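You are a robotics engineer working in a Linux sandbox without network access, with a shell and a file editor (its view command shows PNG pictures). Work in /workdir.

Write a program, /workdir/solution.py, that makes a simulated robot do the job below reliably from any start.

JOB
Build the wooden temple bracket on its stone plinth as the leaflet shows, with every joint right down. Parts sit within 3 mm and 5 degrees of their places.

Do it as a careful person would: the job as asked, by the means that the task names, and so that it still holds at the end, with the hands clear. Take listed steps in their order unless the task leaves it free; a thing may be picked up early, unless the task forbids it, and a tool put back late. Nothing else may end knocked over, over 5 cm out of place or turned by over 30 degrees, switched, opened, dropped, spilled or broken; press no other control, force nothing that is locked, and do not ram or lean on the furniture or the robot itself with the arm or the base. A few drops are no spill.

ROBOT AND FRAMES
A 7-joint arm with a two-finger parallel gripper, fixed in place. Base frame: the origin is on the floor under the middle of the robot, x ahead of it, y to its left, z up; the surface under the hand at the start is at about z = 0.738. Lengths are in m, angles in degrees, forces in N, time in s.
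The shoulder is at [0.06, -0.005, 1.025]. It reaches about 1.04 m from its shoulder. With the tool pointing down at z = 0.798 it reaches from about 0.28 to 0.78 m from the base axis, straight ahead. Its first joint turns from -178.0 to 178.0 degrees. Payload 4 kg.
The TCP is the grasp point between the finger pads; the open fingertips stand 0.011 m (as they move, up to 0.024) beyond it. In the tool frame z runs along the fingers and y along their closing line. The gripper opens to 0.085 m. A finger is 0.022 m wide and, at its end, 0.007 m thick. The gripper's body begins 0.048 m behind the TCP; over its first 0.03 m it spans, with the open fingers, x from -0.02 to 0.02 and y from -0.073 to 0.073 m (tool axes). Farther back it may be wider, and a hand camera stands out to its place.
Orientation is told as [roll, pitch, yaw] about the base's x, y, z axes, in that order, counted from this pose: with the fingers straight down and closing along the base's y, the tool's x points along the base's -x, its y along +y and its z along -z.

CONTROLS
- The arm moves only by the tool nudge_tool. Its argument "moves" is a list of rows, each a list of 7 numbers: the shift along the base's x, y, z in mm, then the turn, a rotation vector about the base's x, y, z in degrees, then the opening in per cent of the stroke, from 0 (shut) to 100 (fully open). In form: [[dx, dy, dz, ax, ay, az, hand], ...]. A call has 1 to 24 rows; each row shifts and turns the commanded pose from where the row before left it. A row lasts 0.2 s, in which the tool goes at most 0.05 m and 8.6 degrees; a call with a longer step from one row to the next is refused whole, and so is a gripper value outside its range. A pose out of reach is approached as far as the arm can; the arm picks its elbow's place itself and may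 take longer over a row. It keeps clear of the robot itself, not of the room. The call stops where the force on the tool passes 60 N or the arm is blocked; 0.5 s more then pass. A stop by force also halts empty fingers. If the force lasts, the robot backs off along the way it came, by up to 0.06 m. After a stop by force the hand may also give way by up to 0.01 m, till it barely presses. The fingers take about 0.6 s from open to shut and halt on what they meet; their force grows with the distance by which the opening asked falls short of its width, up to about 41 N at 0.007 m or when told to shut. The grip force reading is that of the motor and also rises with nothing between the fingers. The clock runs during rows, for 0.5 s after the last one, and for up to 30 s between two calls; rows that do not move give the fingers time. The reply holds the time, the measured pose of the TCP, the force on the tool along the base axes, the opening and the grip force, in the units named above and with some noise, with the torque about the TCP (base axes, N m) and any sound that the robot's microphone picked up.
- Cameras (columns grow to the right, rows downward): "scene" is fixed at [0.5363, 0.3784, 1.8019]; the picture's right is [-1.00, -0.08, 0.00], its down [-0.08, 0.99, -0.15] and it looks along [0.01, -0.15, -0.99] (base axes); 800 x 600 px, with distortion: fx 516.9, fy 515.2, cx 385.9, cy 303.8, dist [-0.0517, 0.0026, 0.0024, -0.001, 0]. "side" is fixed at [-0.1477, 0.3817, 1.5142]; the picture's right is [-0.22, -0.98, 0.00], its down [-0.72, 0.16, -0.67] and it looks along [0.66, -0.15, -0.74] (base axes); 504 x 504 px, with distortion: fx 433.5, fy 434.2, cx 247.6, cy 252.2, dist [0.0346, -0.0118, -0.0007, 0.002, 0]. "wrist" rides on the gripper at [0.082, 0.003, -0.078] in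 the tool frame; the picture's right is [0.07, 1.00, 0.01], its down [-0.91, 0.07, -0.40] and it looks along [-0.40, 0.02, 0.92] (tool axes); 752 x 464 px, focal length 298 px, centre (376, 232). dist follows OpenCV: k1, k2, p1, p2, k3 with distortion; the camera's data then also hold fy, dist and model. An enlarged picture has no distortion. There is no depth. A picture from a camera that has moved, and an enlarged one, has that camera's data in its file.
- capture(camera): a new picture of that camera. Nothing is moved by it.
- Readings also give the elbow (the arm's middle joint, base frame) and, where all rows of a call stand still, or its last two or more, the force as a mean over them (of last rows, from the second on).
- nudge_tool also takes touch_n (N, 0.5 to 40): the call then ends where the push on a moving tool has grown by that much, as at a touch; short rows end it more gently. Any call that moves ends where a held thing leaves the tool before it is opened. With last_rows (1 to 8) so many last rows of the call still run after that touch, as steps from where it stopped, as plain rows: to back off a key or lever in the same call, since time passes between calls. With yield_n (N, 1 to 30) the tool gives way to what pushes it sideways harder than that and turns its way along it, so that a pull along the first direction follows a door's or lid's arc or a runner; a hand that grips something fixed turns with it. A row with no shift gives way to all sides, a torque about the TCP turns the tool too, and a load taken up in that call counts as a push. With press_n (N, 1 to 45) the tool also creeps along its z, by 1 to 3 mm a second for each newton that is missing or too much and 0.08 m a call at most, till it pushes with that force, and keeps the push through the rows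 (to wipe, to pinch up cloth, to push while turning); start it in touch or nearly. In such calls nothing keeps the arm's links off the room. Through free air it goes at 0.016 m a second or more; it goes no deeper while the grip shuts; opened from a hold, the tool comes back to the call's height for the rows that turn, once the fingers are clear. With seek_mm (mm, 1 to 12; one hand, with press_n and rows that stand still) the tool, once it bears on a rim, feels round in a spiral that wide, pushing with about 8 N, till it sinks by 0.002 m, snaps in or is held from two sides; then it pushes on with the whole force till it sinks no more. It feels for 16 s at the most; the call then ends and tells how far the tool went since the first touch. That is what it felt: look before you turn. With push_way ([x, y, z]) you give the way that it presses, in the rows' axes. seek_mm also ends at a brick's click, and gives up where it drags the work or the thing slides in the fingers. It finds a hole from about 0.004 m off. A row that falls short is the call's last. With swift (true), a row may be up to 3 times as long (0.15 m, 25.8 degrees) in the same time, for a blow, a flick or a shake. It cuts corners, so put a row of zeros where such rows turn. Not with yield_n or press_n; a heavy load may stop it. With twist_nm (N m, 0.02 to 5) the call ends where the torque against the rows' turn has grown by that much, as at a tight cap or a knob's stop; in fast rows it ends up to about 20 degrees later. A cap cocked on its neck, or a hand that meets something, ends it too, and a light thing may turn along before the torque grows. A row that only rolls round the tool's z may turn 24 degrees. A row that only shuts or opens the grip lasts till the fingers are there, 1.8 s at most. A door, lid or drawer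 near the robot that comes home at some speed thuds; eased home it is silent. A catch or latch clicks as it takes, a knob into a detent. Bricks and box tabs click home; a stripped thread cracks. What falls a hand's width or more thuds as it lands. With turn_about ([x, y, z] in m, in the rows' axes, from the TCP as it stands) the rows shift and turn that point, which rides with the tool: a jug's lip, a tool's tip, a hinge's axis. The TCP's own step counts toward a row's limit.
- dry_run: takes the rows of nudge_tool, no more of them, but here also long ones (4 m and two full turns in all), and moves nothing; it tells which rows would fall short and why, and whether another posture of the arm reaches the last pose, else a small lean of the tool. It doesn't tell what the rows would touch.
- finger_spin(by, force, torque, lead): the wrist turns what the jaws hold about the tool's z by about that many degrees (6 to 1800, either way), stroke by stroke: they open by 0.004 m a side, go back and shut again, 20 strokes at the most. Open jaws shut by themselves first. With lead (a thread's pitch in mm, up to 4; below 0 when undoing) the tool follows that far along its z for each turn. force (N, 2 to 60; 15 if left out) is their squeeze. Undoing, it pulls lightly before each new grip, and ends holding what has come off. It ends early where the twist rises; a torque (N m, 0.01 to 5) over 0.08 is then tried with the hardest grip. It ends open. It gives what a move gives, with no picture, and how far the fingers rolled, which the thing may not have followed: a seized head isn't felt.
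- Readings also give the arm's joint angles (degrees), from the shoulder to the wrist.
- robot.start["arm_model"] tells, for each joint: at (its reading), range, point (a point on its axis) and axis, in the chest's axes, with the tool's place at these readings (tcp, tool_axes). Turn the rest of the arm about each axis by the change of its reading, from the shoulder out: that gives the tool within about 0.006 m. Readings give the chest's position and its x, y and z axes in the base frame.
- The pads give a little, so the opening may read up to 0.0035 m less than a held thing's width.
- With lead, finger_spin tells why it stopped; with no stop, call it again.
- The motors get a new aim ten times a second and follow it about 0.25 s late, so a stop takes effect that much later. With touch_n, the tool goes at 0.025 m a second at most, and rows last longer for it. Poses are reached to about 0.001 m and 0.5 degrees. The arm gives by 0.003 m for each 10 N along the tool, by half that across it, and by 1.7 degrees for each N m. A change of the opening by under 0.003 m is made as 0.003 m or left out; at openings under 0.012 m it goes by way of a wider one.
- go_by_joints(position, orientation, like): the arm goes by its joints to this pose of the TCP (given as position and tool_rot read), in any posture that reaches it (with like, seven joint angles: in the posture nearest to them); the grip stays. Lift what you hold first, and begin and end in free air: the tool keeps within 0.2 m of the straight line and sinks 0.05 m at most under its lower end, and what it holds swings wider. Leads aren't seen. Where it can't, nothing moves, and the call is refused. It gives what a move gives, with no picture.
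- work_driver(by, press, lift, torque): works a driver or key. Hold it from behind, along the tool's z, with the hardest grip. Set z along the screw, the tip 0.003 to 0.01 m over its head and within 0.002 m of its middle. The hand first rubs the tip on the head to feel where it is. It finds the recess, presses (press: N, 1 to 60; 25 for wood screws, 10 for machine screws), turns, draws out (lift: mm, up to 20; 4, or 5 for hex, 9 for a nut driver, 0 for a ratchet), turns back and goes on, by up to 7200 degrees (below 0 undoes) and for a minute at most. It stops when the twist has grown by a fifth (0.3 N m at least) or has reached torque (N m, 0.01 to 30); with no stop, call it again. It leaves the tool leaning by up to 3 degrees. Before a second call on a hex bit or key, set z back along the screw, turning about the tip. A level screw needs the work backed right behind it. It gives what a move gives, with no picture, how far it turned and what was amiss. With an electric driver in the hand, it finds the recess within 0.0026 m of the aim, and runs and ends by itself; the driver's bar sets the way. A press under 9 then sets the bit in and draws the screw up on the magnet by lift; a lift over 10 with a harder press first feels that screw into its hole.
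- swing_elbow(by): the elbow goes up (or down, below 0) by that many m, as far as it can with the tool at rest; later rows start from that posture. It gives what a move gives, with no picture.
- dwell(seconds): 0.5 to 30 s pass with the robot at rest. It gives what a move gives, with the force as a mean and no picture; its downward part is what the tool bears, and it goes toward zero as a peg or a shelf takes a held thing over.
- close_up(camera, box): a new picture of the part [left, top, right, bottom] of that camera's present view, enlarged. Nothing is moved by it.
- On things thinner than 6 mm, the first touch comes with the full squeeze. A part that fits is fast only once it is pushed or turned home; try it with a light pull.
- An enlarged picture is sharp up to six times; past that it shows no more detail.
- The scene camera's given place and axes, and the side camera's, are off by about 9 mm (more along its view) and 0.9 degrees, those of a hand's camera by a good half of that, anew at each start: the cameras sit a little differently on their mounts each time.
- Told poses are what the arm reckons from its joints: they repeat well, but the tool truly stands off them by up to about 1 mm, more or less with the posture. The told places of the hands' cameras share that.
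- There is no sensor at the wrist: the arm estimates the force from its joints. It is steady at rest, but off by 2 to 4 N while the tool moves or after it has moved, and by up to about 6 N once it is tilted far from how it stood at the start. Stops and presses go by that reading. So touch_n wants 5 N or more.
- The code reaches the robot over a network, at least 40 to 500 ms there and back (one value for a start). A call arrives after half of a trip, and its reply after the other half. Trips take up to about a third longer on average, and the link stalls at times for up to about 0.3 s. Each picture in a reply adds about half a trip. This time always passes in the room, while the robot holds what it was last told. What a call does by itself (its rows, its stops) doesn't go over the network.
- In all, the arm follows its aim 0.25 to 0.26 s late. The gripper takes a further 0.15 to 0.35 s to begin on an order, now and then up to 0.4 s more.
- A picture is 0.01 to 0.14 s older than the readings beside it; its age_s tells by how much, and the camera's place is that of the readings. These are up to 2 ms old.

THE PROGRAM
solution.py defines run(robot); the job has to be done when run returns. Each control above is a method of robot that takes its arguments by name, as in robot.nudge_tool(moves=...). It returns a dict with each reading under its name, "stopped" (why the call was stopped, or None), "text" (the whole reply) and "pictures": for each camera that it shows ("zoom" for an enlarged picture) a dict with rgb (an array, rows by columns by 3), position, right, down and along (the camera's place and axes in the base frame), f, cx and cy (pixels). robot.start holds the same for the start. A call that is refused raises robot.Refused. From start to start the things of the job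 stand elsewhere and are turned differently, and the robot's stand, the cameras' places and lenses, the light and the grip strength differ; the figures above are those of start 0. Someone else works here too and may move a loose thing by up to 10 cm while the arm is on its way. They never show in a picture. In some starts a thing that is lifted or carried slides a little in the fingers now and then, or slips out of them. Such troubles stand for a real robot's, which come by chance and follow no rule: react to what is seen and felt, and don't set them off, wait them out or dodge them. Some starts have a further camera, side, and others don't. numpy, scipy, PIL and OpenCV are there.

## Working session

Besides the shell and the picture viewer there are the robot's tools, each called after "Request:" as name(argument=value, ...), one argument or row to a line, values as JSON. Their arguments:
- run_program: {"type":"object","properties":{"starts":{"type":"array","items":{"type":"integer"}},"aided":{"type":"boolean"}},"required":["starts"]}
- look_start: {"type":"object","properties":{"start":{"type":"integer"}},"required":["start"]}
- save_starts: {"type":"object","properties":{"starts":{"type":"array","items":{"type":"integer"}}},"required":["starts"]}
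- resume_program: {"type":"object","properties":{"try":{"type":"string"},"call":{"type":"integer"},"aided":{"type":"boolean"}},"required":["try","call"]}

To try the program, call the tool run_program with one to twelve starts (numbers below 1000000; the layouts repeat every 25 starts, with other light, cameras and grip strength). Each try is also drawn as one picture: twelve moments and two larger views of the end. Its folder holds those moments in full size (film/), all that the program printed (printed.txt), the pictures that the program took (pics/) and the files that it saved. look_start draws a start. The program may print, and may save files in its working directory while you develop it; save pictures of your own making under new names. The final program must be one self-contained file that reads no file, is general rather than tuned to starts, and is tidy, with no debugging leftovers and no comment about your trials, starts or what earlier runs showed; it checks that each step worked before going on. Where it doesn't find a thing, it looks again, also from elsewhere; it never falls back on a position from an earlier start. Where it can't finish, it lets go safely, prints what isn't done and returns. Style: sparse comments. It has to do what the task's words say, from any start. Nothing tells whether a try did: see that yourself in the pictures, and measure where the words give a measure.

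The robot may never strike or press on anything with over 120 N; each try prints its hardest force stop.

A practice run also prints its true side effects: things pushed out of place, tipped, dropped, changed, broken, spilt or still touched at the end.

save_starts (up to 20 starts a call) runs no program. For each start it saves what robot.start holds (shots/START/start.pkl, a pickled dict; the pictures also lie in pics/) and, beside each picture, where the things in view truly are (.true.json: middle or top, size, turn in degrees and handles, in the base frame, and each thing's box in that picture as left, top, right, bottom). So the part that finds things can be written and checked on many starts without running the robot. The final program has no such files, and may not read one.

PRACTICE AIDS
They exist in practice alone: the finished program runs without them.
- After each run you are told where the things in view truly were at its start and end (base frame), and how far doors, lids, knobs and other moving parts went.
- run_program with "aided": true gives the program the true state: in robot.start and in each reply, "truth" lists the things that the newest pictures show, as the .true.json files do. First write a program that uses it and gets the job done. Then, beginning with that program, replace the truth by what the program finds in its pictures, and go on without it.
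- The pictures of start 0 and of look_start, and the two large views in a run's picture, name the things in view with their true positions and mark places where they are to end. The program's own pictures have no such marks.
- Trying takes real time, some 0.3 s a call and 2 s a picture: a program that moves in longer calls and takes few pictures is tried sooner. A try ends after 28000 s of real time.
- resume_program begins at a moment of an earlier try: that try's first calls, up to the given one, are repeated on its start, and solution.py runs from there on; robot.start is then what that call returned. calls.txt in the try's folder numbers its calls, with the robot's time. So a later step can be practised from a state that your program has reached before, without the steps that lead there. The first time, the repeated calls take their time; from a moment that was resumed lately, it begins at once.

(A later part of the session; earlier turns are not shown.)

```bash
            self.pick(grasp)
            self.insert(seat, way)
            return
        cost, grasp, there = self.plan_staging(part, seat)
        if not grasp:
            raise Trouble(f"the hand can't get at the {seat.kind}")
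        self.pick(grasp)
        self.set_down(there)

    def build(self):
        self.survey()
        for seat in self.seats:
            while not seat.part:
                self.fill(seat)
E
cat > src/z_run.py <<'E'


def run(robot):
    Builder(Arm(robot)).build()
E
python - <<'E'
s=open('/workdir/src/a_geom.py').read()
s=s.replace("import copy\n","import collections\nimport copy\n").replace("ConvexHull, cKDTree","ConvexHull, Delaunay, cKDTree")
s=s.replace('''def inverse(''','''def turn_between(a, b):
    axis = np.cross(a, b)
    return turn(unit(axis) * heading([a @ b, np.linalg.norm(axis)]))


def nearest(poses, other):
    return max(poses, key=lambda pose: (pose * other)[:3, :3].sum())


def inverse(''',1)
open('/workdir/src/a_geom.py','w').write(s)
s=open('/workdir/src/c_arm.py').read()
s=s.replace('''    def leaned(self, tool, most):
        """The pose itself where it is in reach, else tipped about the TCP by as little as will do."""
        tcp = tool[:3, 3]
        axis = unit(np.cross(tool[:3, 2], tcp - self.shoulder))
        for angle in sorted(span(most, 1.0), key=abs):
            pose = about(tcp, turn(angle * axis)) @ tool
''','''    def leaned(self, tool, most, pivot=None):
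        """The pose itself where it is in reach, else tipped by as little as will do."""
        pivot = tool[:3, 3] if pivot is None else pivot
        axis = unit(np.cross(tool[:3, 2], pivot - self.shoulder))
        for angle in sorted(span(most, 0.5 if most < 20 else 1.5), key=abs):
            pose = about(pivot, turn(angle * axis)) @ tool
''')
open('/workdir/src/c_arm.py','w').write(s)
E
cat > dev/x_debug.py <<'E'


import pickle, time, traceback
np.set_printoptions(precision=2, suppress=True, linewidth=200)
_t0 = time.time()
class _Spy:
    def __init__(self, robot):
        self.robot, self.start, self.Refused, self.n, self.log, self.truth, self.t = robot, robot.start, robot.Refused, 0, [], None, 0
    def __getattr__(self, name):
        def call(**kw):
            self.n += 1
            try:
                r = getattr(self.robot, name)(**kw)
            except self.Refused as e:
                self.log.append((name, kw, str(e))); raise
            self.log.append((name, kw, {k: ({c: {a: b for a, b in p.items() if a != 'rgb'} for c, p in v.items()} if k == 'pictures' else v) for k, v in r.items()}))
            self.truth = r.get('truth') or self.truth; self.t = r.get('time_s', self.t)
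            for line in r['text'].splitlines():
                if any(w in line for w in ('sound', 'reach', 'heard', 'short')): print('      !!', line)
            return r
        return call
def _fmt(a):
    if isinstance(a, (float, np.floating)): return '%.2f' % a
    if isinstance(a, (list, tuple)): return '(' + ' '.join(map(_fmt, a)) + ')'
    return str(a)
def DEBUG(tag, *a, view=None, parts=()):
    if tag == 'identify': return
    print('%3d %4.0f %4.0f' % (_spy.n, _spy.t, time.time() - _t0), tag, *map(_fmt, a))
    if view is not None:
        im = view.rgb[..., ::-1].copy()
        for t in trace_all([view], parts, (), 2):
            g, tr = t.match(t.part.world(t.points), 0.3)
            for p, q in zip(t.origin, tr):
                cv2.circle(im, tuple(int(x) for x in p * 16), 12, (255, 255, 0) if q > 0.25 else (255, 0, 255), -1, cv2.LINE_AA, 4)
        cv2.imwrite('v%03d_%s.jpg' % (_spy.n, tag.strip()), im)
_run = run
def run(robot):
    global _spy
    _spy = _Spy(robot)
    try:
        _run(_spy)
    except Exception:
        print(traceback.format_exc()[-900:])
    pickle.dump((robot.start, _spy.log), open('log.pkl', 'wb'))
E
cat > dev/build.sh <<'E'
#!/bin/bash
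# build.sh: debug build; build.sh final: DEBUG lines stripped
cd /workdir
if [ "$1" = final ]; then cat src/[a-z]_*.py | grep -v DEBUG > solution.py; else cat src/[a-z]_*.py dev/x_debug.py "$@" > solution.py; fi
python -m py_compile solution.py && wc -l solution.py
E
cat > dev/t5.py <<'E'
from lib import *
for s in leaflet(): print(s.kind,[(l.kind,p.round().tolist()) for l,p in s.joints]) if len(sys.argv)>1 else 0
for i in SETS:
    arm,V=survey_data(i); K,C,M=pickle.load(open(f'/workdir/dev/known{i}.pkl','rb')); K=[Part(*k) for k in K]
    b=Builder(arm); b.seats[0].part=K[0]; b.loose=[p for p in K[1:] if np.hypot(*p.centre[:2])<950]; b.clutter=C; b.table=K[0].pose[2,3]; b.scale=K[0].scale=K[1].scale; b.area=Delaunay([p.centre[:2] for p in b.parts])
    t0=time.time(); out=[]; at=b.lookout(45); hs=[]
    for seat in b.seats[1:]:
        ps=[p for p in b.loose if p.kind==seat.kind]
        if ps:
            part=min(ps,key=lambda p:np.linalg.norm(p.centre-b.plinth.centre)); tag=''
            cost,g,way=b.plan_direct(part,seat)
            if not g: cost,g,there=b.plan_staging(part,seat); way=there and there.pose; tag='S'
            out.append(tag+'%.1f'%cost)
            if g:
                try:
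                    b.space().route(at,raised(g.tool,g.depth+HOVER),g.width+2*g.gap,None); b.loose.remove(part)
                    at=arm.leaned(raised(way@inverse(g.hold),seat.entry+16),20)
                    r=b.space().route(raised(g.tool,14),at,g.width,part.at(g.hold)); hs.append(int(max(p[2,3] for p in r)-at[2,3]))
                except Trouble as e: out[-1]+='!'
            if part in b.loose: b.loose.remove(part)
        else: out.append('-')
        seat.part=b.nominal(seat)
    print(i,' '.join(out),'%.0fs'%(time.time()-t0),hs)
E
python dev/t5.py 1
```

```text
plinth []
column [('plinth', [0.0, 0.0, 30.0])]
large cross block [('column', [0.0, 0.0, 82.0])]
short blue arm [('large cross block', [0.0, 0.0, 100.0])]
short green arm [('large cross block', [0.0, 0.0, 100.0]), ('short blue arm', [0.0, 0.0, 112.0])]
small cross block [('short blue arm', [0.0, 0.0, 124.0]), ('short green arm', [0.0, 0.0, 124.0])]
grooved block [('short blue arm', [43.0, 0.0, 124.0])]
grooved block [('short blue arm', [-43.0, 0.0, 124.0])]
grooved block [('short green arm', [0.0, 43.0, 124.0])]
grooved block [('short green arm', [0.0, -43.0, 124.0])]
long blue arm [('small cross block', [0.0, 0.0, 136.0]), ('grooved block', [43.0, 0.0, 136.0]), ('grooved block', [-43.0, 0.0, 136.0])]
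long green arm [('small cross block', [0.0, 0.0, 136.0]), ('grooved block', [0.0, 42.0, 136.0]), ('grooved block', [-0.0, -42.0, 136.0]), ('long blue arm', [0.0, 0.0, 148.0])]
grooved block [('long blue arm', [82.0, 0.0, 160.0])]
grooved block [('long blue arm', [-82.0, 0.0, 160.0])]
grooved block [('long green arm', [0.0, 82.0, 160.0])]
grooved block [('long green arm', [0.0, -82.0, 160.0])]
blue beam [('grooved block', [0.0, 82.0, 172.0])]
blue beam [('grooved block', [0.0, -82.0, 172.0])]
green beam [('grooved block', [82.0, 0.0, 172.0]), ('blue beam', [82.0, 82.0, 182.0]), ('blue beam', [82.0, -82.0, 182.0])]
green beam [('grooved block', [-82.0, 0.0, 172.0]), ('blue beam', [-82.0, 82.0, 182.0]), ('blue beam', [-82.0, -82.0, 182.0])]
0 0.3 0.3 0.3 0.3 0.3 0.3 0.3 0.3 0.3 0.3 0.3 1.0 0.3 1.1 0.3 0.2 0.3 Sinf 0.3 13s [0, 4, 3, 15, 10, 15, 5, 19, 2, 4, 15, 4, 4, 4, 2, 18, 18, 1]
1 0.3 0.3 0.3 0.3 0.3 0.3 0.3 0.3 0.3 0.3 0.3 0.3 0.3 0.3 - 0.3 0.3 0.3 0.3 6s [0, 0, 2, 12, 2, 15, 23, 18, 8, 12, 7, 2, 2, 6, 10, 19, 8, 4]
4 0.3 0.2 - 0.4 0.3 0.3 0.2 0.3 0.4 0.2 1.0 0.2 1.0 0.3 Sinf 0.2 0.2 0.6 0.3 6s [3, 3, 9, 7, 15, 6, 16, 21, 10, 10, 12, 20, 2, 10, 17, 7, 6]
6 0.2 0.2 0.2 0.3 0.2 0.2 0.2 0.3 0.3 0.2 0.3 0.9 0.3 0.2 0.3 0.2 0.2 5.5 0.3 8s [0, 1, 3, 0, 7, 21, 3, 15, 5, 4, 2, 8, 3, 0, 2, 12, 15, 12, 5]
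7 0.3 0.3 0.3 0.3 0.3 0.3 0.3 0.3 1.0 0.3 0.3 0.3 0.3 1.0 0.3 0.9 0.3 0.3 0.3 7s [0, 4, 2, 3, 11, 25, 4, 20, 5, 4, 5, 6, 1, 17, 2, 17, 15, 9, 1]
9 0.2 0.3 0.3 0.3 0.3 0.3 0.3 0.3 0.3 0.3 0.3 0.3 0.3 0.3 - 0.3 0.3 0.3 0.3 7s [0, 1, 8, 9, 3, 17, 20, 22, 5, 10, 24, 5, 6, 2, 12, 19, 10, 4]
12 0.3 1.0 0.3 0.3 0.3 0.3 0.3 0.3 0.3 0.5 0.3 0.3 0.3 1.0 0.3 0.2 0.3 0.9 0.9 7s [2, 6, 2, 12, 5, 17, 25, 25, 9, 4, 19, 8, 3, 7, 6, 12, 19, 9, 6]
13 0.2 0.3 0.3 0.3 0.3 0.3 0.3 0.3 0.3 0.3 0.3 0.3 0.3 0.2 Sinf 0.3 Sinf 0.3 0.3 6s [0, 7, 5, 8, 4, 26, 2, 22, 7, 10, 19, 4, 4, 2, 18, 3, 7]
16 1.0 0.2 0.2 0.3 0.2 0.2 0.2 0.3 0.3 0.2 0.3 0.2 0.2 0.2 0.3 Sinf 0.2 2.5 0.3 10s [0, 6, 4, 13, 12, 27, 5, 22, 7, 3, 10, 6, 3, 2, 3, 21, 5, 3]
22 0.3 0.3 0.3 0.3 0.3 0.3 0.3 0.3 0.3 0.3 0.3 0.3 0.3 0.3 0.3 0.3 0.3 0.3 0.3 7s [0, 1, 3, 6, 5, 12, 21, 14, 0, 9, 3, 5, 5, 18, 9, 1, 13, 5, 5]
```

```bash
cd /workdir && ls . src dev runs | head -100 && wc -l src/*.py && cat dev/build.sh dev/x_debug.py
```

```text
.:
__pycache__
dev
pics
runs
shots
solution.py
src
start0

dev:
base0.py
build.sh
known0.pkl
known1.pkl
known12.pkl
known13.pkl
known16.pkl
known22.pkl
known4.pkl
known6.pkl
known7.pkl
known9.pkl
lib.py
mont.py
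prof.py
t1.py
t2.py
t3.py
t4.py
t5.py
x_collect.py
x_debug.py

runs:
003_start2
004_start11
005_start11
006_start11
007_start0
007_start6
008_start1
008_start12
008_start13
008_start16
008_start22
008_start4
008_start7
008_start9

src:
a_geom.py
b_fit.py
c_arm.py
d_find.py
e_plan.py
f_site.py
g_build.py
z_run.py
  301 src/a_geom.py
  298 src/b_fit.py
  135 src/c_arm.py
  263 src/d_find.py
  170 src/e_plan.py
  184 src/f_site.py
  227 src/g_build.py
    4 src/z_run.py
 1582 total
#!/bin/bash
# build.sh: debug build; build.sh final: DEBUG lines stripped
cd /workdir
if [ "$1" = final ]; then cat src/[a-z]_*.py | grep -v DEBUG > solution.py; else cat src/[a-z]_*.py dev/x_debug.py "$@" > solution.py; fi
python -m py_compile solution.py && wc -l solution.py


import pickle, time, traceback
np.set_printoptions(precision=2, suppress=True, linewidth=200)
_t0 = time.time()
class _Spy:
    def __init__(self, robot):
        self.robot, self.start, self.Refused, self.n, self.log, self.truth, self.t = robot, robot.start, robot.Refused, 0, [], None, 0
    def __getattr__(self, name):
        def call(**kw):
            self.n += 1
            try:
                r = getattr(self.robot, name)(**kw)
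            except self.Refused as e:
                self.log.append((name, kw, str(e))); raise
            self.log.append((name, kw, {k: ({c: {a: b for a, b in p.items() if a != 'rgb'} for c, p in v.items()} if k == 'pictures' else v) for k, v in r.items()}))
            self.truth = r.get('truth') or self.truth; self.t = r.get('time_s', self.t)
            for line in r['text'].splitlines():
                if any(w in line for w in ('sound', 'reach', 'heard', 'short')): print('      !!', line)
            return r
        return call
def _fmt(a):
    if isinstance(a, (float, np.floating)): return '%.2f' % a
    if isinstance(a, (list, tuple)): return '(' + ' '.join(map(_fmt, a)) + ')'
    return str(a)
def DEBUG(tag, *a, view=None, parts=()):
    if tag == 'identify': return
    print('%3d %4.0f %4.0f' % (_spy.n, _spy.t, time.time() - _t0), tag, *map(_fmt, a))
    if view is not None:
        im = view.rgb[..., ::-1].copy()
        for t in trace_all([view], parts, (), 2):
            g, tr = t.match(t.part.world(t.points), 0.3)
            for p, q in zip(t.origin, tr):
                cv2.circle(im, tuple(int(x) for x in p * 16), 12, (255, 255, 0) if q > 0.25 else (255, 0, 255), -1, cv2.LINE_AA, 4)
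        cv2.imwrite('v%03d_%s.jpg' % (_spy.n, tag.strip()), im)
_run = run
def run(robot):
    global _spy
    _spy = _Spy(robot)
    try:
        _run(_spy)
    except Exception:
        print(traceback.format_exc()[-900:])
    pickle.dump((robot.start, _spy.log), open('log.pkl', 'wb'))
```

```bash
cd /workdir && cat src/a_geom.py src/b_fit.py
```

```text
"""Builds the temple bracket on its plinth. Lengths are in mm, angles in degrees."""
import collections
import copy
import functools
import itertools

import cv2
import numpy as np
from scipy import ndimage
from scipy.optimize import least_squares
from scipy.spatial import ConvexHull, Delaunay, cKDTree
from scipy.spatial.transform import Rotation

X, Y, Z = np.eye(3)
DEBUG = None


class Trouble(Exception):
    """A step that did not work."""


def unit(v):
    return v / (np.linalg.norm(v, axis=-1, keepdims=True) + 1e-12)


def wrap(angle, period=360.0):
    return (angle + period / 2) % period - period / 2


def heading(v):
    return np.degrees(np.arctan2(v[1], v[0]))


def frame(origin=(0, 0, 0), axes=np.eye(3)):
    T = np.eye(4)
    T[:3, :3], T[:3, 3] = axes, origin
    return T


def turn(vector):
    return frame(axes=cv2.Rodrigues(np.radians(np.asarray(vector, float)))[0])


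def turn_of(T):
    return Rotation.from_matrix(T[:3, :3]).as_rotvec(degrees=True)


def turn_between(a, b):
    axis = np.cross(a, b)
    return turn(unit(axis) * heading([a @ b, np.linalg.norm(axis)]))


def nearest(poses, other):
    return max(poses, key=lambda pose: (pose * other)[:3, :3].sum())


def inverse(T):
    return frame(-T[:3, :3].T @ T[:3, 3], T[:3, :3].T)


def apply(T, points):
    return np.asarray(points, float) @ T[:3, :3].T + T[:3, 3]


def about(point, T):
    return frame(point) @ T @ frame(-np.asarray(point))


def raised(T, height):
    return frame(height * Z) @ T


def tilt_of(T):
    return np.degrees(np.arccos(np.clip(T[2, 2], -1, 1)))


def levelled(T):
    return frame(T[:3, 3]) @ turn(heading(T[:, 0]) * Z)


def span(reach, step):
    n = int(round(reach / step))
    return np.arange(-n, n + 1) * step


def box(xs, ys, zs):
    return np.array(list(itertools.product(xs, ys, zs)), float)


class Solids:
    """A union of convex solids."""

    def __init__(self, solids):
        self.solids = [np.asarray(s, float) for s in solids]
        self.hulls = [ConvexHull(s) for s in self.solids]
        planes = [np.unique(h.equations.round(6), axis=0) for h in self.hulls]
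        self.first = np.cumsum([0] + [len(p) for p in planes[:-1]])
        self.planes = np.vstack(planes)
        self.corners = np.vstack(self.solids)
        self.low, self.high = self.corners.min(0), self.corners.max(0)
        self.middle, self.bounds = (self.low + self.high) / 2, box(*zip(self.low, self.high))
        self.radius = np.linalg.norm(self.high - self.middle)

    def depths(self, points):
        return points @ self.planes[:, :3].T + self.planes[:, 3]

    def distance(self, points):
        return np.maximum.reduceat(self.depths(points), self.first, axis=1).min(1)

    def crossings(self, points, rays, grow):
        """How far along each ray, as a share of it, the last solid ends; 0 where the ray meets none."""
        slope = rays @ self.planes[:, :3].T + 1e-12
        cut = (grow - self.depths(points)) / slope
        enter = np.maximum.reduceat(np.where(slope < 0, cut, 0), self.first, axis=1)
        leave = np.minimum.reduceat(np.where(slope > 0, cut, 1), self.first, axis=1)
        return (leave * (enter < leave)).max(1)

    def hides(self, points, eye, shrink):
        """Tells for each point whether the line from it to the eye passes through a solid."""
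        rays = eye - points + 1e-9
        ends = (self.low + shrink - points) / rays, (self.high - shrink - points) / rays
        near = np.maximum(np.minimum(*ends).max(1), 0) < np.maximum(*ends).min(1)
        if near.any():
            near[near] = self.crossings(points[near], rays[near], -shrink) > 0
        return near


BEVELS = {"stone": 0.8, "red": 0.8, "wood": 0.2, "blue": 0.42, "green": 0.42}


class Shape(Solids):
    """A part's form at nominal size, with points along its edges for matching pictures."""

    def __init__(self, colour, symmetry, body, pegs=()):
        super().__init__(list(body) + list(pegs))
        self.colour, self.symmetry = colour, symmetry
        self.body = Solids(body)
        self.spots = [(colour, self.face_points(self.body, 5.0))]
        self.spots += [("wood", self.face_points(Solids([one]), 2.0)) for one in pegs]
        self.is_bar = self.high[0] > 2 * self.high[1]
        point, way, left, right = np.concatenate([e for h in self.hulls for e in self.edges(h)], axis=1)
        ring = np.radians(np.arange(2.6, 360, 5))
        across = np.cross(way, left)
        filled = np.mean([self.distance(point + 0.05 * (np.cos(a) * left + np.sin(a) * across)) < 0
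                          for a in ring], axis=0)
        real = (np.abs(filled - 0.5) > 0.01) & (filled < 0.95)
        self.points, self.ways, self.left, self.right = point[real], way[real], left[real], right[real]
        bend = (self.left * self.right).sum(1)
        self.sharp = bend < 0.8
        self.convex = filled[real] < 0.5
        bevelled = self.convex & self.sharp & (self.body.distance(self.points) < 0.01)
        bevel = (BEVELS[colour] * (1 - bend) * bevelled)[:, None]
        self.left_lip = bevel * unit(bend[:, None] * self.left - self.right)
        self.right_lip = bevel * unit(bend[:, None] * self.right - self.left)
        self.skin = np.vstack([self.corners, self.points[self.sharp], self.spots[0][1]])

    def face_points(self, solids, step):
        points = solids.middle + box(*[span(half, step) for half in solids.high - solids.middle])
        depths = solids.depths(points)
        nearest = np.abs(depths - solids.distance(points)[:, None]).argmin(1)
        gap = depths[np.arange(len(points)), nearest]
        points = (points - gap[:, None] * solids.planes[nearest, :3])[np.abs(gap) <= step / 2]
        return points[np.abs(self.distance(points)) < 0.01]

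    @staticmethod
    def edges(hull):
        normals = hull.equations[:, :3]
        for i, k in itertools.product(range(len(normals)), range(3)):
            j = hull.neighbors[i, k]
            if j > i and normals[i] @ normals[j] < 0.999:
                a, b = hull.points[np.delete(hull.simplices[i], k)]
                length = np.linalg.norm(b - a)
                n = int(round(min(length / 2, 2.5 * length ** 0.5)))
                if length > 2.2:
                    t = (np.arange(n)[:, None] + 0.75) / (n + 0.5)
                    yield np.array(np.broadcast_arrays(a + t * (b - a), unit(b - a), normals[i], normals[j]))


HALF, SLOT, CHAMFER = 9.0, 9.3, 1.2
INNER, OUTER = 43.0, 82.0
SLAB, BOSS = 24.0, 30.0


def stack(*levels):
    return np.vstack([box((-r, r), (-r, r), [z]) for r, z in levels])


def drum(radius, low, high, fillet):
    a = np.radians(np.arange(0, 360, 10))
    rim = [(radius - fillet * (1 - np.cos(b)), high - fillet * (1 - np.sin(b))) for b in np.radians([0, 30, 60, 90])]
    return np.vstack([np.c_[r * np.cos(a), r * np.sin(a), 0 * a + z] for r, z in [(radius, low)] + rim])


def peg(x, half, low, high):
    return stack((half, low), (half, high - CHAMFER), (half - CHAMFER, high)) + x * X


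def block(foot, half, waist, floor, top, crossed):
    def ear(inner, z):
        return box((inner, half) if crossed else (-half, half), (inner, half), [z])

    one = np.vstack([ear(SLOT, floor), ear(SLOT, top - CHAMFER), ear(SLOT + CHAMFER, top)])
    ears = [one * (x, y, 1) for x in ((1, -1) if crossed else (1,)) for y in (1, -1)]
    return Shape("wood", 90 if crossed else 180, [stack((foot, 0), (half, waist), (half, floor))] + ears)


def bar(colour, height, end, notches, pegs=()):
    """Blue bars are notched from above, green ones from below."""
    mouth, back = (height, 0) if colour == "blue" else (0, height)
    lip = mouth + CHAMFER * np.sign(back - mouth)

    def cheek(x, side):
        return [(x + side * SLOT, back), (x + side * SLOT, lip), (x + side * (SLOT + CHAMFER), mouth)]

    starts = [[(-x, z) for x, z in end]] + [cheek(x, 1) for x in notches]
    stops = [cheek(x, -1) for x in notches] + [end]
    outlines = [a + b for a, b in zip(starts, stops)]
    outlines += [list(itertools.product((x - SLOT, x + SLOT), (back, height / 2))) for x in notches]
    body = [[(x, y, z) for x, z in outline for y in (-HALF, HALF)] for outline in outlines]
    return Shape(colour, 180, body, [peg(x, 4, height, height + 6) for x in pegs])


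def bracket_arm(colour, half, pegs):
    end = [(half - x, z) for x, z in ((0, 24), (0, 16), (1.9, 10.7), (5.9, 5.9), (13, 1.85), (24, 0))]
    return bar(colour, 24, end, [0], pegs)


def beam(colour):
    return bar(colour, 20, [(106, 20), (106, 5), (102, 0)], [-OUTER, OUTER])


SHAPES = {
    "plinth": Shape("stone", 90, [stack((65, 0), (65, SLAB)), drum(34, SLAB, BOSS, 1.4)], [peg(0, 8, BOSS, 48)]),
    "column": Shape("red", 90, [drum(19, 0, 52, 2)], [peg(0, 7, 52, 62)]),
    "large cross block": block(19, 26, 11, 18, 30, True),
    "small cross block": block(11.5, 15, 7, 12, 20, True),
    "grooved block": block(11.5, 15, 7, 12, 20, False),
    "short blue arm": bracket_arm("blue", 58, (-INNER, INNER)),
    "short green arm": bracket_arm("green", 58, (-INNER, 0, INNER)),
    "long blue arm": bracket_arm("blue", 97, (-OUTER, OUTER)),
    "long green arm": bracket_arm("green", 97, (-OUTER, OUTER)),
    "blue beam": beam("blue"),
    "green beam": beam("green"),
}


class Part:
    def __init__(self, kind, pose, scale):
        self.kind, self.shape, self.pose, self.scale = kind, SHAPES[kind], pose, scale
        self.quality = self.evidence = 0.0

    def at(self, pose):
        return Part(self.kind, pose, self.scale)

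    def world(self, points):
        return apply(self.pose, np.asarray(points) * self.scale)

    def local(self, points):
        return apply(inverse(self.pose), points) / self.scale

    @property
    def centre(self):
        return self.world(self.shape.middle)

    @property
    def corners(self):
        return self.world(self.shape.corners)

    @property
    def bounds(self):
        return self.world(self.shape.bounds)

    @property
    def radius(self):
        return self.scale * self.shape.radius

    def hides(self, points, eye):
        return self.shape.hides(self.local(points), self.local(eye), 0.15)


def alike(part):
    """The poses in which a part looks the same as it does now."""
    return [part.pose @ turn(yaw * Z) for yaw in range(0, 360, part.shape.symmetry)]


def mismatch(part, other):
    return min(np.linalg.norm(part.at(pose).bounds - other.bounds, axis=1).max() for pose in alike(part))


def fingertip(opening):
    """How far the fingertips stand beyond the TCP."""
    return np.sqrt(57 ** 2 - (opening / 2 - 5) ** 2) - 32.5


def finger_boxes(opening):
    y, tip = opening / 2, fingertip(opening)
    side = [box((-11, 11), (y, y + 7), (tip - 38, tip)),
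            box((-7.5, 7.5), (y + 7, y + 13.5), (tip - 38, tip - 6.5)),
            box((-14, 14), (y, y + 22), (tip - 50, tip - 37)),
            np.vstack([box((-20, 20), (0, 40), (-78, -48)), box((-20, 20), (y + 6, y + 31), (-70, tip - 44))])]
    return side + [b * (1, -1, 1) for b in side]


class Mount:
    """The correction from a camera's told place to its true one."""

    def __init__(self):
        self.error = np.eye(4)


def told_pose(picture):
    u, _, vt = np.linalg.svd(np.array([picture["right"], picture["down"], picture["along"]]).T)
    return frame(1000 * np.array(picture["position"]), u @ vt)


class View:
    """A picture with its camera; the screen is the part of the robot that may stand in the way."""

    def __init__(self, picture, mount, screen=None):
        self.f, self.centre = picture["f"], np.array([picture["cx"], picture["cy"]], float)
        self.matrix = np.array([[self.f, 0, self.centre[0]], [0, self.f, self.centre[1]], [0, 0, 1]])
        self.rgb = np.ascontiguousarray(picture["rgb"], np.uint8)
        self.size = np.array(self.rgb.shape[1::-1])
        if picture.get("dist") is not None:
            lens = self.matrix.copy()
            lens[1, 1] = picture.get("fy", self.f)
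            self.rgb = cv2.undistort(self.rgb, lens, np.array(picture["dist"], float), None, self.matrix)
        self.told = told_pose(picture)
        self.mount, self.screen = mount, screen
        self.drift = np.zeros(3)

    @property
    def pose(self):
        pose = self.told @ self.mount.error
        pose[:3, 3] += self.drift
        return pose

    @property
    def eye(self):
        return self.pose[:3, 3]

    def project(self, points):
        q = apply(inverse(self.pose), points)
        return self.centre + self.f * q[..., :2] / np.maximum(q[..., 2:], 1.0)

    def rays(self, pixels):
        q = (np.asarray(pixels, float) - self.centre) / self.f
        return unit(np.concatenate([q, np.ones_like(q[..., :1])], axis=-1) @ self.pose[:3, :3].T)

    def ground(self, pixels, height):
        rays = self.rays(pixels)
        return self.eye + rays * ((height - self.eye[2]) / rays[..., 2])[..., None]

    def pixel_size(self, point):
        return max(apply(inverse(self.pose), point)[2], 30.0) / self.f

    def frames(self, part):
        pixels = self.project(part.bounds)
        return (pixels.max(0) > 0).all() and (pixels.min(0) < self.size).all()

    def near(self, part, scenery):
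        """Those of the scenery that could hide some of the part."""
        sights = np.array([p.centre for p in [part, *scenery]]) - self.eye
        sizes = np.arcsin(np.minimum([p.radius for p in [part, *scenery]] / np.linalg.norm(sights, axis=1), 1))
        apart = np.arccos(np.clip(unit(sights[1:]) @ unit(sights[0]), -1, 1))
        return list(itertools.compress(scenery, apart < sizes[1:] + sizes[0]))

    def silhouette(self, parts):
        mask = np.zeros(self.rgb.shape[:2], np.uint8)
        for part in filter(self.frames, parts):
            for solid in part.shape.solids:
                outline = cv2.convexHull((8 * self.project(part.world(solid))).astype(np.int32))
                cv2.fillConvexPoly(mask, outline, 1, shift=3)
        return mask

    def shows(self, points, parts=()):
        pixels = self.project(points)
        seen = ((pixels > 3) & (pixels < self.size - 4)).all(1)
        eye = self.eye
        if self.screen is not None and seen.any():
            seen[seen] = ~self.screen.hides(points[seen], eye, -0.7)
        for part in parts:
            if seen.any():
                seen[seen] = ~part.hides(points[seen], eye)
        return seen

    def sample(self, pixels):
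        maps = pixels.reshape(len(pixels), -1, 2).astype(np.float32)
        colours = cv2.remap(self.rgb, maps, None, cv2.INTER_LINEAR, borderMode=cv2.BORDER_REPLICATE)
        return colours.reshape(pixels.shape[:-1] + (3,)).astype(np.float32)


class Trace:
    """A part's visible edge points in one view, with the picture's contrast across each."""

    def __init__(self, view, part, scenery, reach, stride):
        self.view, self.part = view, part
        shape = part.shape
        sight = part.local(view.eye) - shape.points
        left, right = (sight * shape.left).sum(1) > 0, (sight * shape.right).sum(1) > 0
        outline = (left != right) & shape.convex
        end_on = np.abs((unit(sight) * shape.ways).sum(1)) > 0.96
        index = np.flatnonzero((outline | (shape.sharp & (left | right))) & ~end_on)[::stride]
        index = index[view.shows(part.world(shape.points[index]), scenery)]
        self.count = len(index)
        if not self.count:
            return
        self.index, self.outline = index, outline[index]
        # A bevelled edge shows its farther lip as the outline where the bevel itself is in sight.
        on_left = ((sight * (shape.left + shape.right)).sum(1) > 0) != left
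        share = np.where(outline, on_left, 0.5)[:, None]
        self.points = (shape.points + share * shape.left_lip + (1 - share) * shape.right_lip)[index]
        self.weight = np.where(self.outline, 1.0, 0.5)
        world = part.world(self.points)
        self.origin = view.project(world)
        along = unit(view.project(part.world(self.points + 0.1 * shape.ways[index])) - self.origin)
        self.normal = along[:, ::-1] * (1, -1)
        self.mm = apply(inverse(view.pose), world)[:, 2] / view.f
        self.pixel = float(np.median(self.mm))
        self.half = int(reach / self.pixel) + 4
        steps = np.arange(-self.half - 1, self.half + 2)
        line = self.origin[:, None] + steps[:, None] * self.normal[:, None]
        colours = np.mean([view.sample(line + k * along[:, None]) for k in (-2, -1, 0, 1, 2)], axis=0)
        change = ndimage.gaussian_filter1d(colours, 0.9, axis=1, order=1, mode="nearest")[:, 1:-1]
        grey = change.mean(2)
        level = ndimage.uniform_filter1d(colours.mean(2), 15, axis=1, mode="nearest")[:, 1:-1]
        self.contrast = np.sqrt(grey ** 2 + 2 * ((change - grey[..., None]) ** 2).sum(2)) / (level + 30)
        usual = 0.012 if shape.colour == "stone" else 0.025
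        excess = np.maximum(self.contrast - max(2.5 * np.percentile(self.contrast, 35), usual / 4), 0)
        self.strength = excess / (excess + usual)
        before, here, after = self.contrast[:, :-2], self.contrast[:, 1:-1], self.contrast[:, 2:]
        self.peaks = self.strength[:, 1:-1] * ((here > before) & (here >= after))
        self.places = steps[2:-2] + np.clip(0.5 * (after - before) / np.maximum(2 * here - before - after, 1e-9), -1, 1)

    def offsets(self, world):
        return ((self.view.project(world) - self.origin) * self.normal).sum(-1)

    def slopes(self, world):
        """Pixels across the edge for each mm that a point moves in the base frame."""
        pose = self.view.pose
        q = apply(inverse(pose), world)
        slope = np.c_[self.normal, -(self.normal * q[:, :2]).sum(1) / q[:, 2]]
        return (slope * self.view.f / q[:, 2:]) @ pose[:3, :3].T

    def match(self, world, tolerance):
        """Gives the way to the likeliest picture edge, in mm, and how far to trust it."""
        gaps = (self.places - self.offsets(world)[:, None]) * self.mm[:, None]
        trust = self.peaks * np.exp(-0.5 * (gaps / max(tolerance, 0.8 * self.pixel)) ** 2)
        best = np.arange(self.count), trust.argmax(1)
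        return gaps[best], trust[best]

    def agreement(self):
        """Sums of matched and of all edge weight, apart for edges along and across the part."""
        trust = self.match(self.part.world(self.points), 0.3)[1]
        weight = np.where(self.outline, 1.0, 0.25)
        lengthwise = (np.abs(self.part.shape.ways[self.index, 0]) > 0.7).astype(int)
        return np.array([np.bincount(lengthwise, w, 2) for w in (weight * np.minimum(trust / 0.4, 1), weight)])


def trace_all(views, parts, others, reach, stride=1):
    scenery = list(parts) + [p for p in others if p not in parts]
    traces = [Trace(view, part, view.near(part, scenery), reach, stride)
              for view in views for part in parts if view.frames(part)]
    return [t for t in traces if t.count >= 6]


class Freedom:
    """A small rigid motion that a fit may give some parts, in the axes of a frame, with its likely size."""

    def __init__(self, parts, axes, spread):
        self.parts, self.axes, self.spread = list(parts), axes, np.array(spread, float) + 1e-5
        self.total = np.zeros(len(self.spread))

    def affects(self, trace):
        return trace.part in self.parts

    def columns(self, trace, world, slopes):
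        return self.twist_columns(self.axes, world, slopes)

    @staticmethod
    def twist_columns(axes, world, slopes):
        return np.c_[slopes @ axes[:3, :3], np.radians(np.cross(world - axes[:3, 3], slopes) @ axes[:3, :3])]

    def motion(self, step):
        return self.axes @ frame(step[:3]) @ turn(step[3:]) @ inverse(self.axes)

    def advance(self, step):
        motion = self.motion(step)
        for part in self.parts:
            part.pose = motion @ part.pose
        self.axes = self.axes @ frame(step[:3])


class MountFreedom(Freedom):
    def __init__(self, mount, spread):
        super().__init__([], None, spread)
        self.mount = mount

    def affects(self, trace):
        return trace.view.mount is self.mount

    def columns(self, trace, world, slopes):
        return -self.twist_columns(trace.view.pose, world, slopes)

    def advance(self, step):
        self.mount.error = self.mount.error @ frame(step[:3]) @ turn(step[3:])


class DriftFreedom(Freedom):
    """The arm's own error of place in the posture where some views were taken."""

    def __init__(self, views, spread):
        super().__init__([], None, [spread] * 3)
        self.views, self.total = views, views[0].drift.copy()

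    def affects(self, trace):
        return trace.view in self.views

    def columns(self, trace, world, slopes):
        return -slopes

    def advance(self, step):
        for view in self.views:
            view.drift = view.drift + step


class ScaleFreedom(Freedom):
    def __init__(self, parts, spread):
        super().__init__(parts, None, [spread])

    def columns(self, trace, world, slopes):
        return ((world - trace.part.pose[:3, 3]) * slopes).sum(1, keepdims=True)

    def advance(self, step):
        for part in self.parts:
            part.scale *= 1 + step[0]


def loose(part, shift, yaw, height=0.0, tilt=0.0):
    return Freedom([part], frame(part.centre), [shift, shift, height, tilt, tilt, yaw])


def fit(views, parts, freedoms, others=(), rounds=(1.0, 0.4)):
    """Moves the freedoms till the parts' edges lie on the pictures' edges, and rates each part."""
    bounds = np.cumsum([0] + [len(f.spread) for f in freedoms])
    slots = [np.arange(a, b) for a, b in zip(bounds, bounds[1:])]
    stiffness = np.concatenate([f.spread for f in freedoms]) ** -2
    for start in rounds:
        traces = trace_all(views, parts, others, 3 * start + 1)
        for tolerance in start * np.array([1, 1, 0.8, 0.65, 0.5, 0.5]):
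            lhs, rhs = np.diag(stiffness), -stiffness * np.concatenate([f.total for f in freedoms])
            for trace in traces:
                active = [i for i, f in enumerate(freedoms) if f.affects(trace)]
                if active:
                    world = trace.part.world(trace.points)
                    gaps, trust = trace.match(world, tolerance)
                    slopes = trace.slopes(world) * trace.mm[:, None]
                    J = np.hstack([freedoms[i].columns(trace, world, slopes) for i in active])
                    weighted = J.T * (trust * trace.weight / (0.3 ** 2 + (0.7 * trace.pixel) ** 2))
                    index = np.concatenate([slots[i] for i in active])
                    lhs[np.ix_(index, index)] += weighted @ J
                    rhs[index] += weighted @ gaps
            step = np.linalg.solve(lhs, rhs)
            for freedom, slot in zip(freedoms, slots):
                freedom.advance(step[slot])
                freedom.total += step[slot]
    for part in parts:
        matched, total = sum((t.agreement() for t in traces if t.part is part), np.zeros((2, 2)))
        share = np.sqrt(total)
        part.evidence = total.sum()
        part.quality = float((matched / (total + 1e-9)) @ share / (share.sum() + 1e-9))


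def search(views, freedom, reach, step, others=()):
    """Tries a grid of motions within reach and makes the one that meets most edges; gives its score."""
    reach = np.array(reach, float)
    corners = apply(inverse(freedom.axes), np.vstack([p.corners for p in freedom.parts]))
    levers = [np.radians(np.linalg.norm(np.delete(corners, k, axis=1), axis=1).max()) for k in range(3)]
    steps = step / np.array([1, 1, 1] + levers)
    travel = np.linalg.norm(reach[:3]) + reach[3:] @ levers
    stride = 1 + sum(len(p.shape.points) for p in freedom.parts) // 500
    traces = trace_all(views, freedom.parts, others, 1.2 * travel + step, stride)
    grid = np.stack(np.meshgrid(*map(span, reach, steps), indexing="ij"), -1).reshape(-1, 6).astype(np.float32)
    scores, total = np.zeros(len(grid)), 5.0
    for trace in traces:
        world = trace.part.world(trace.points)
        J = freedom.columns(trace, world, trace.slopes(world)).astype(np.float32)
        width = max(0.7 * step / trace.pixel, 0.8)
        bell = np.exp(-0.5 * (span(2 * width, 1) / width) ** 2)
        peaks = np.pad(trace.peaks, ((0, 0), (1, 1)))
        table = np.exp(ndimage.grey_dilation(np.log(peaks + 1e-4), structure=np.log(bell)[None])).astype(np.float32)
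        rows = np.arange(trace.count) * table.shape[1]
        for k in range(0, len(grid), 4000):
            cells = np.clip(grid[k:k + 4000] @ J.T + (trace.half + 0.5), 0, 2 * trace.half).astype(np.int32)
            scores[k:k + 4000] += table.ravel()[cells + rows] @ trace.weight.astype(np.float32)
        total += trace.weight.sum()
    scores = scores / total - 0.01 * ((grid / (reach + 1e-9)) ** 2).sum(1)
    freedom.advance(grid[scores.argmax()].astype(float))
    return scores.max()
```

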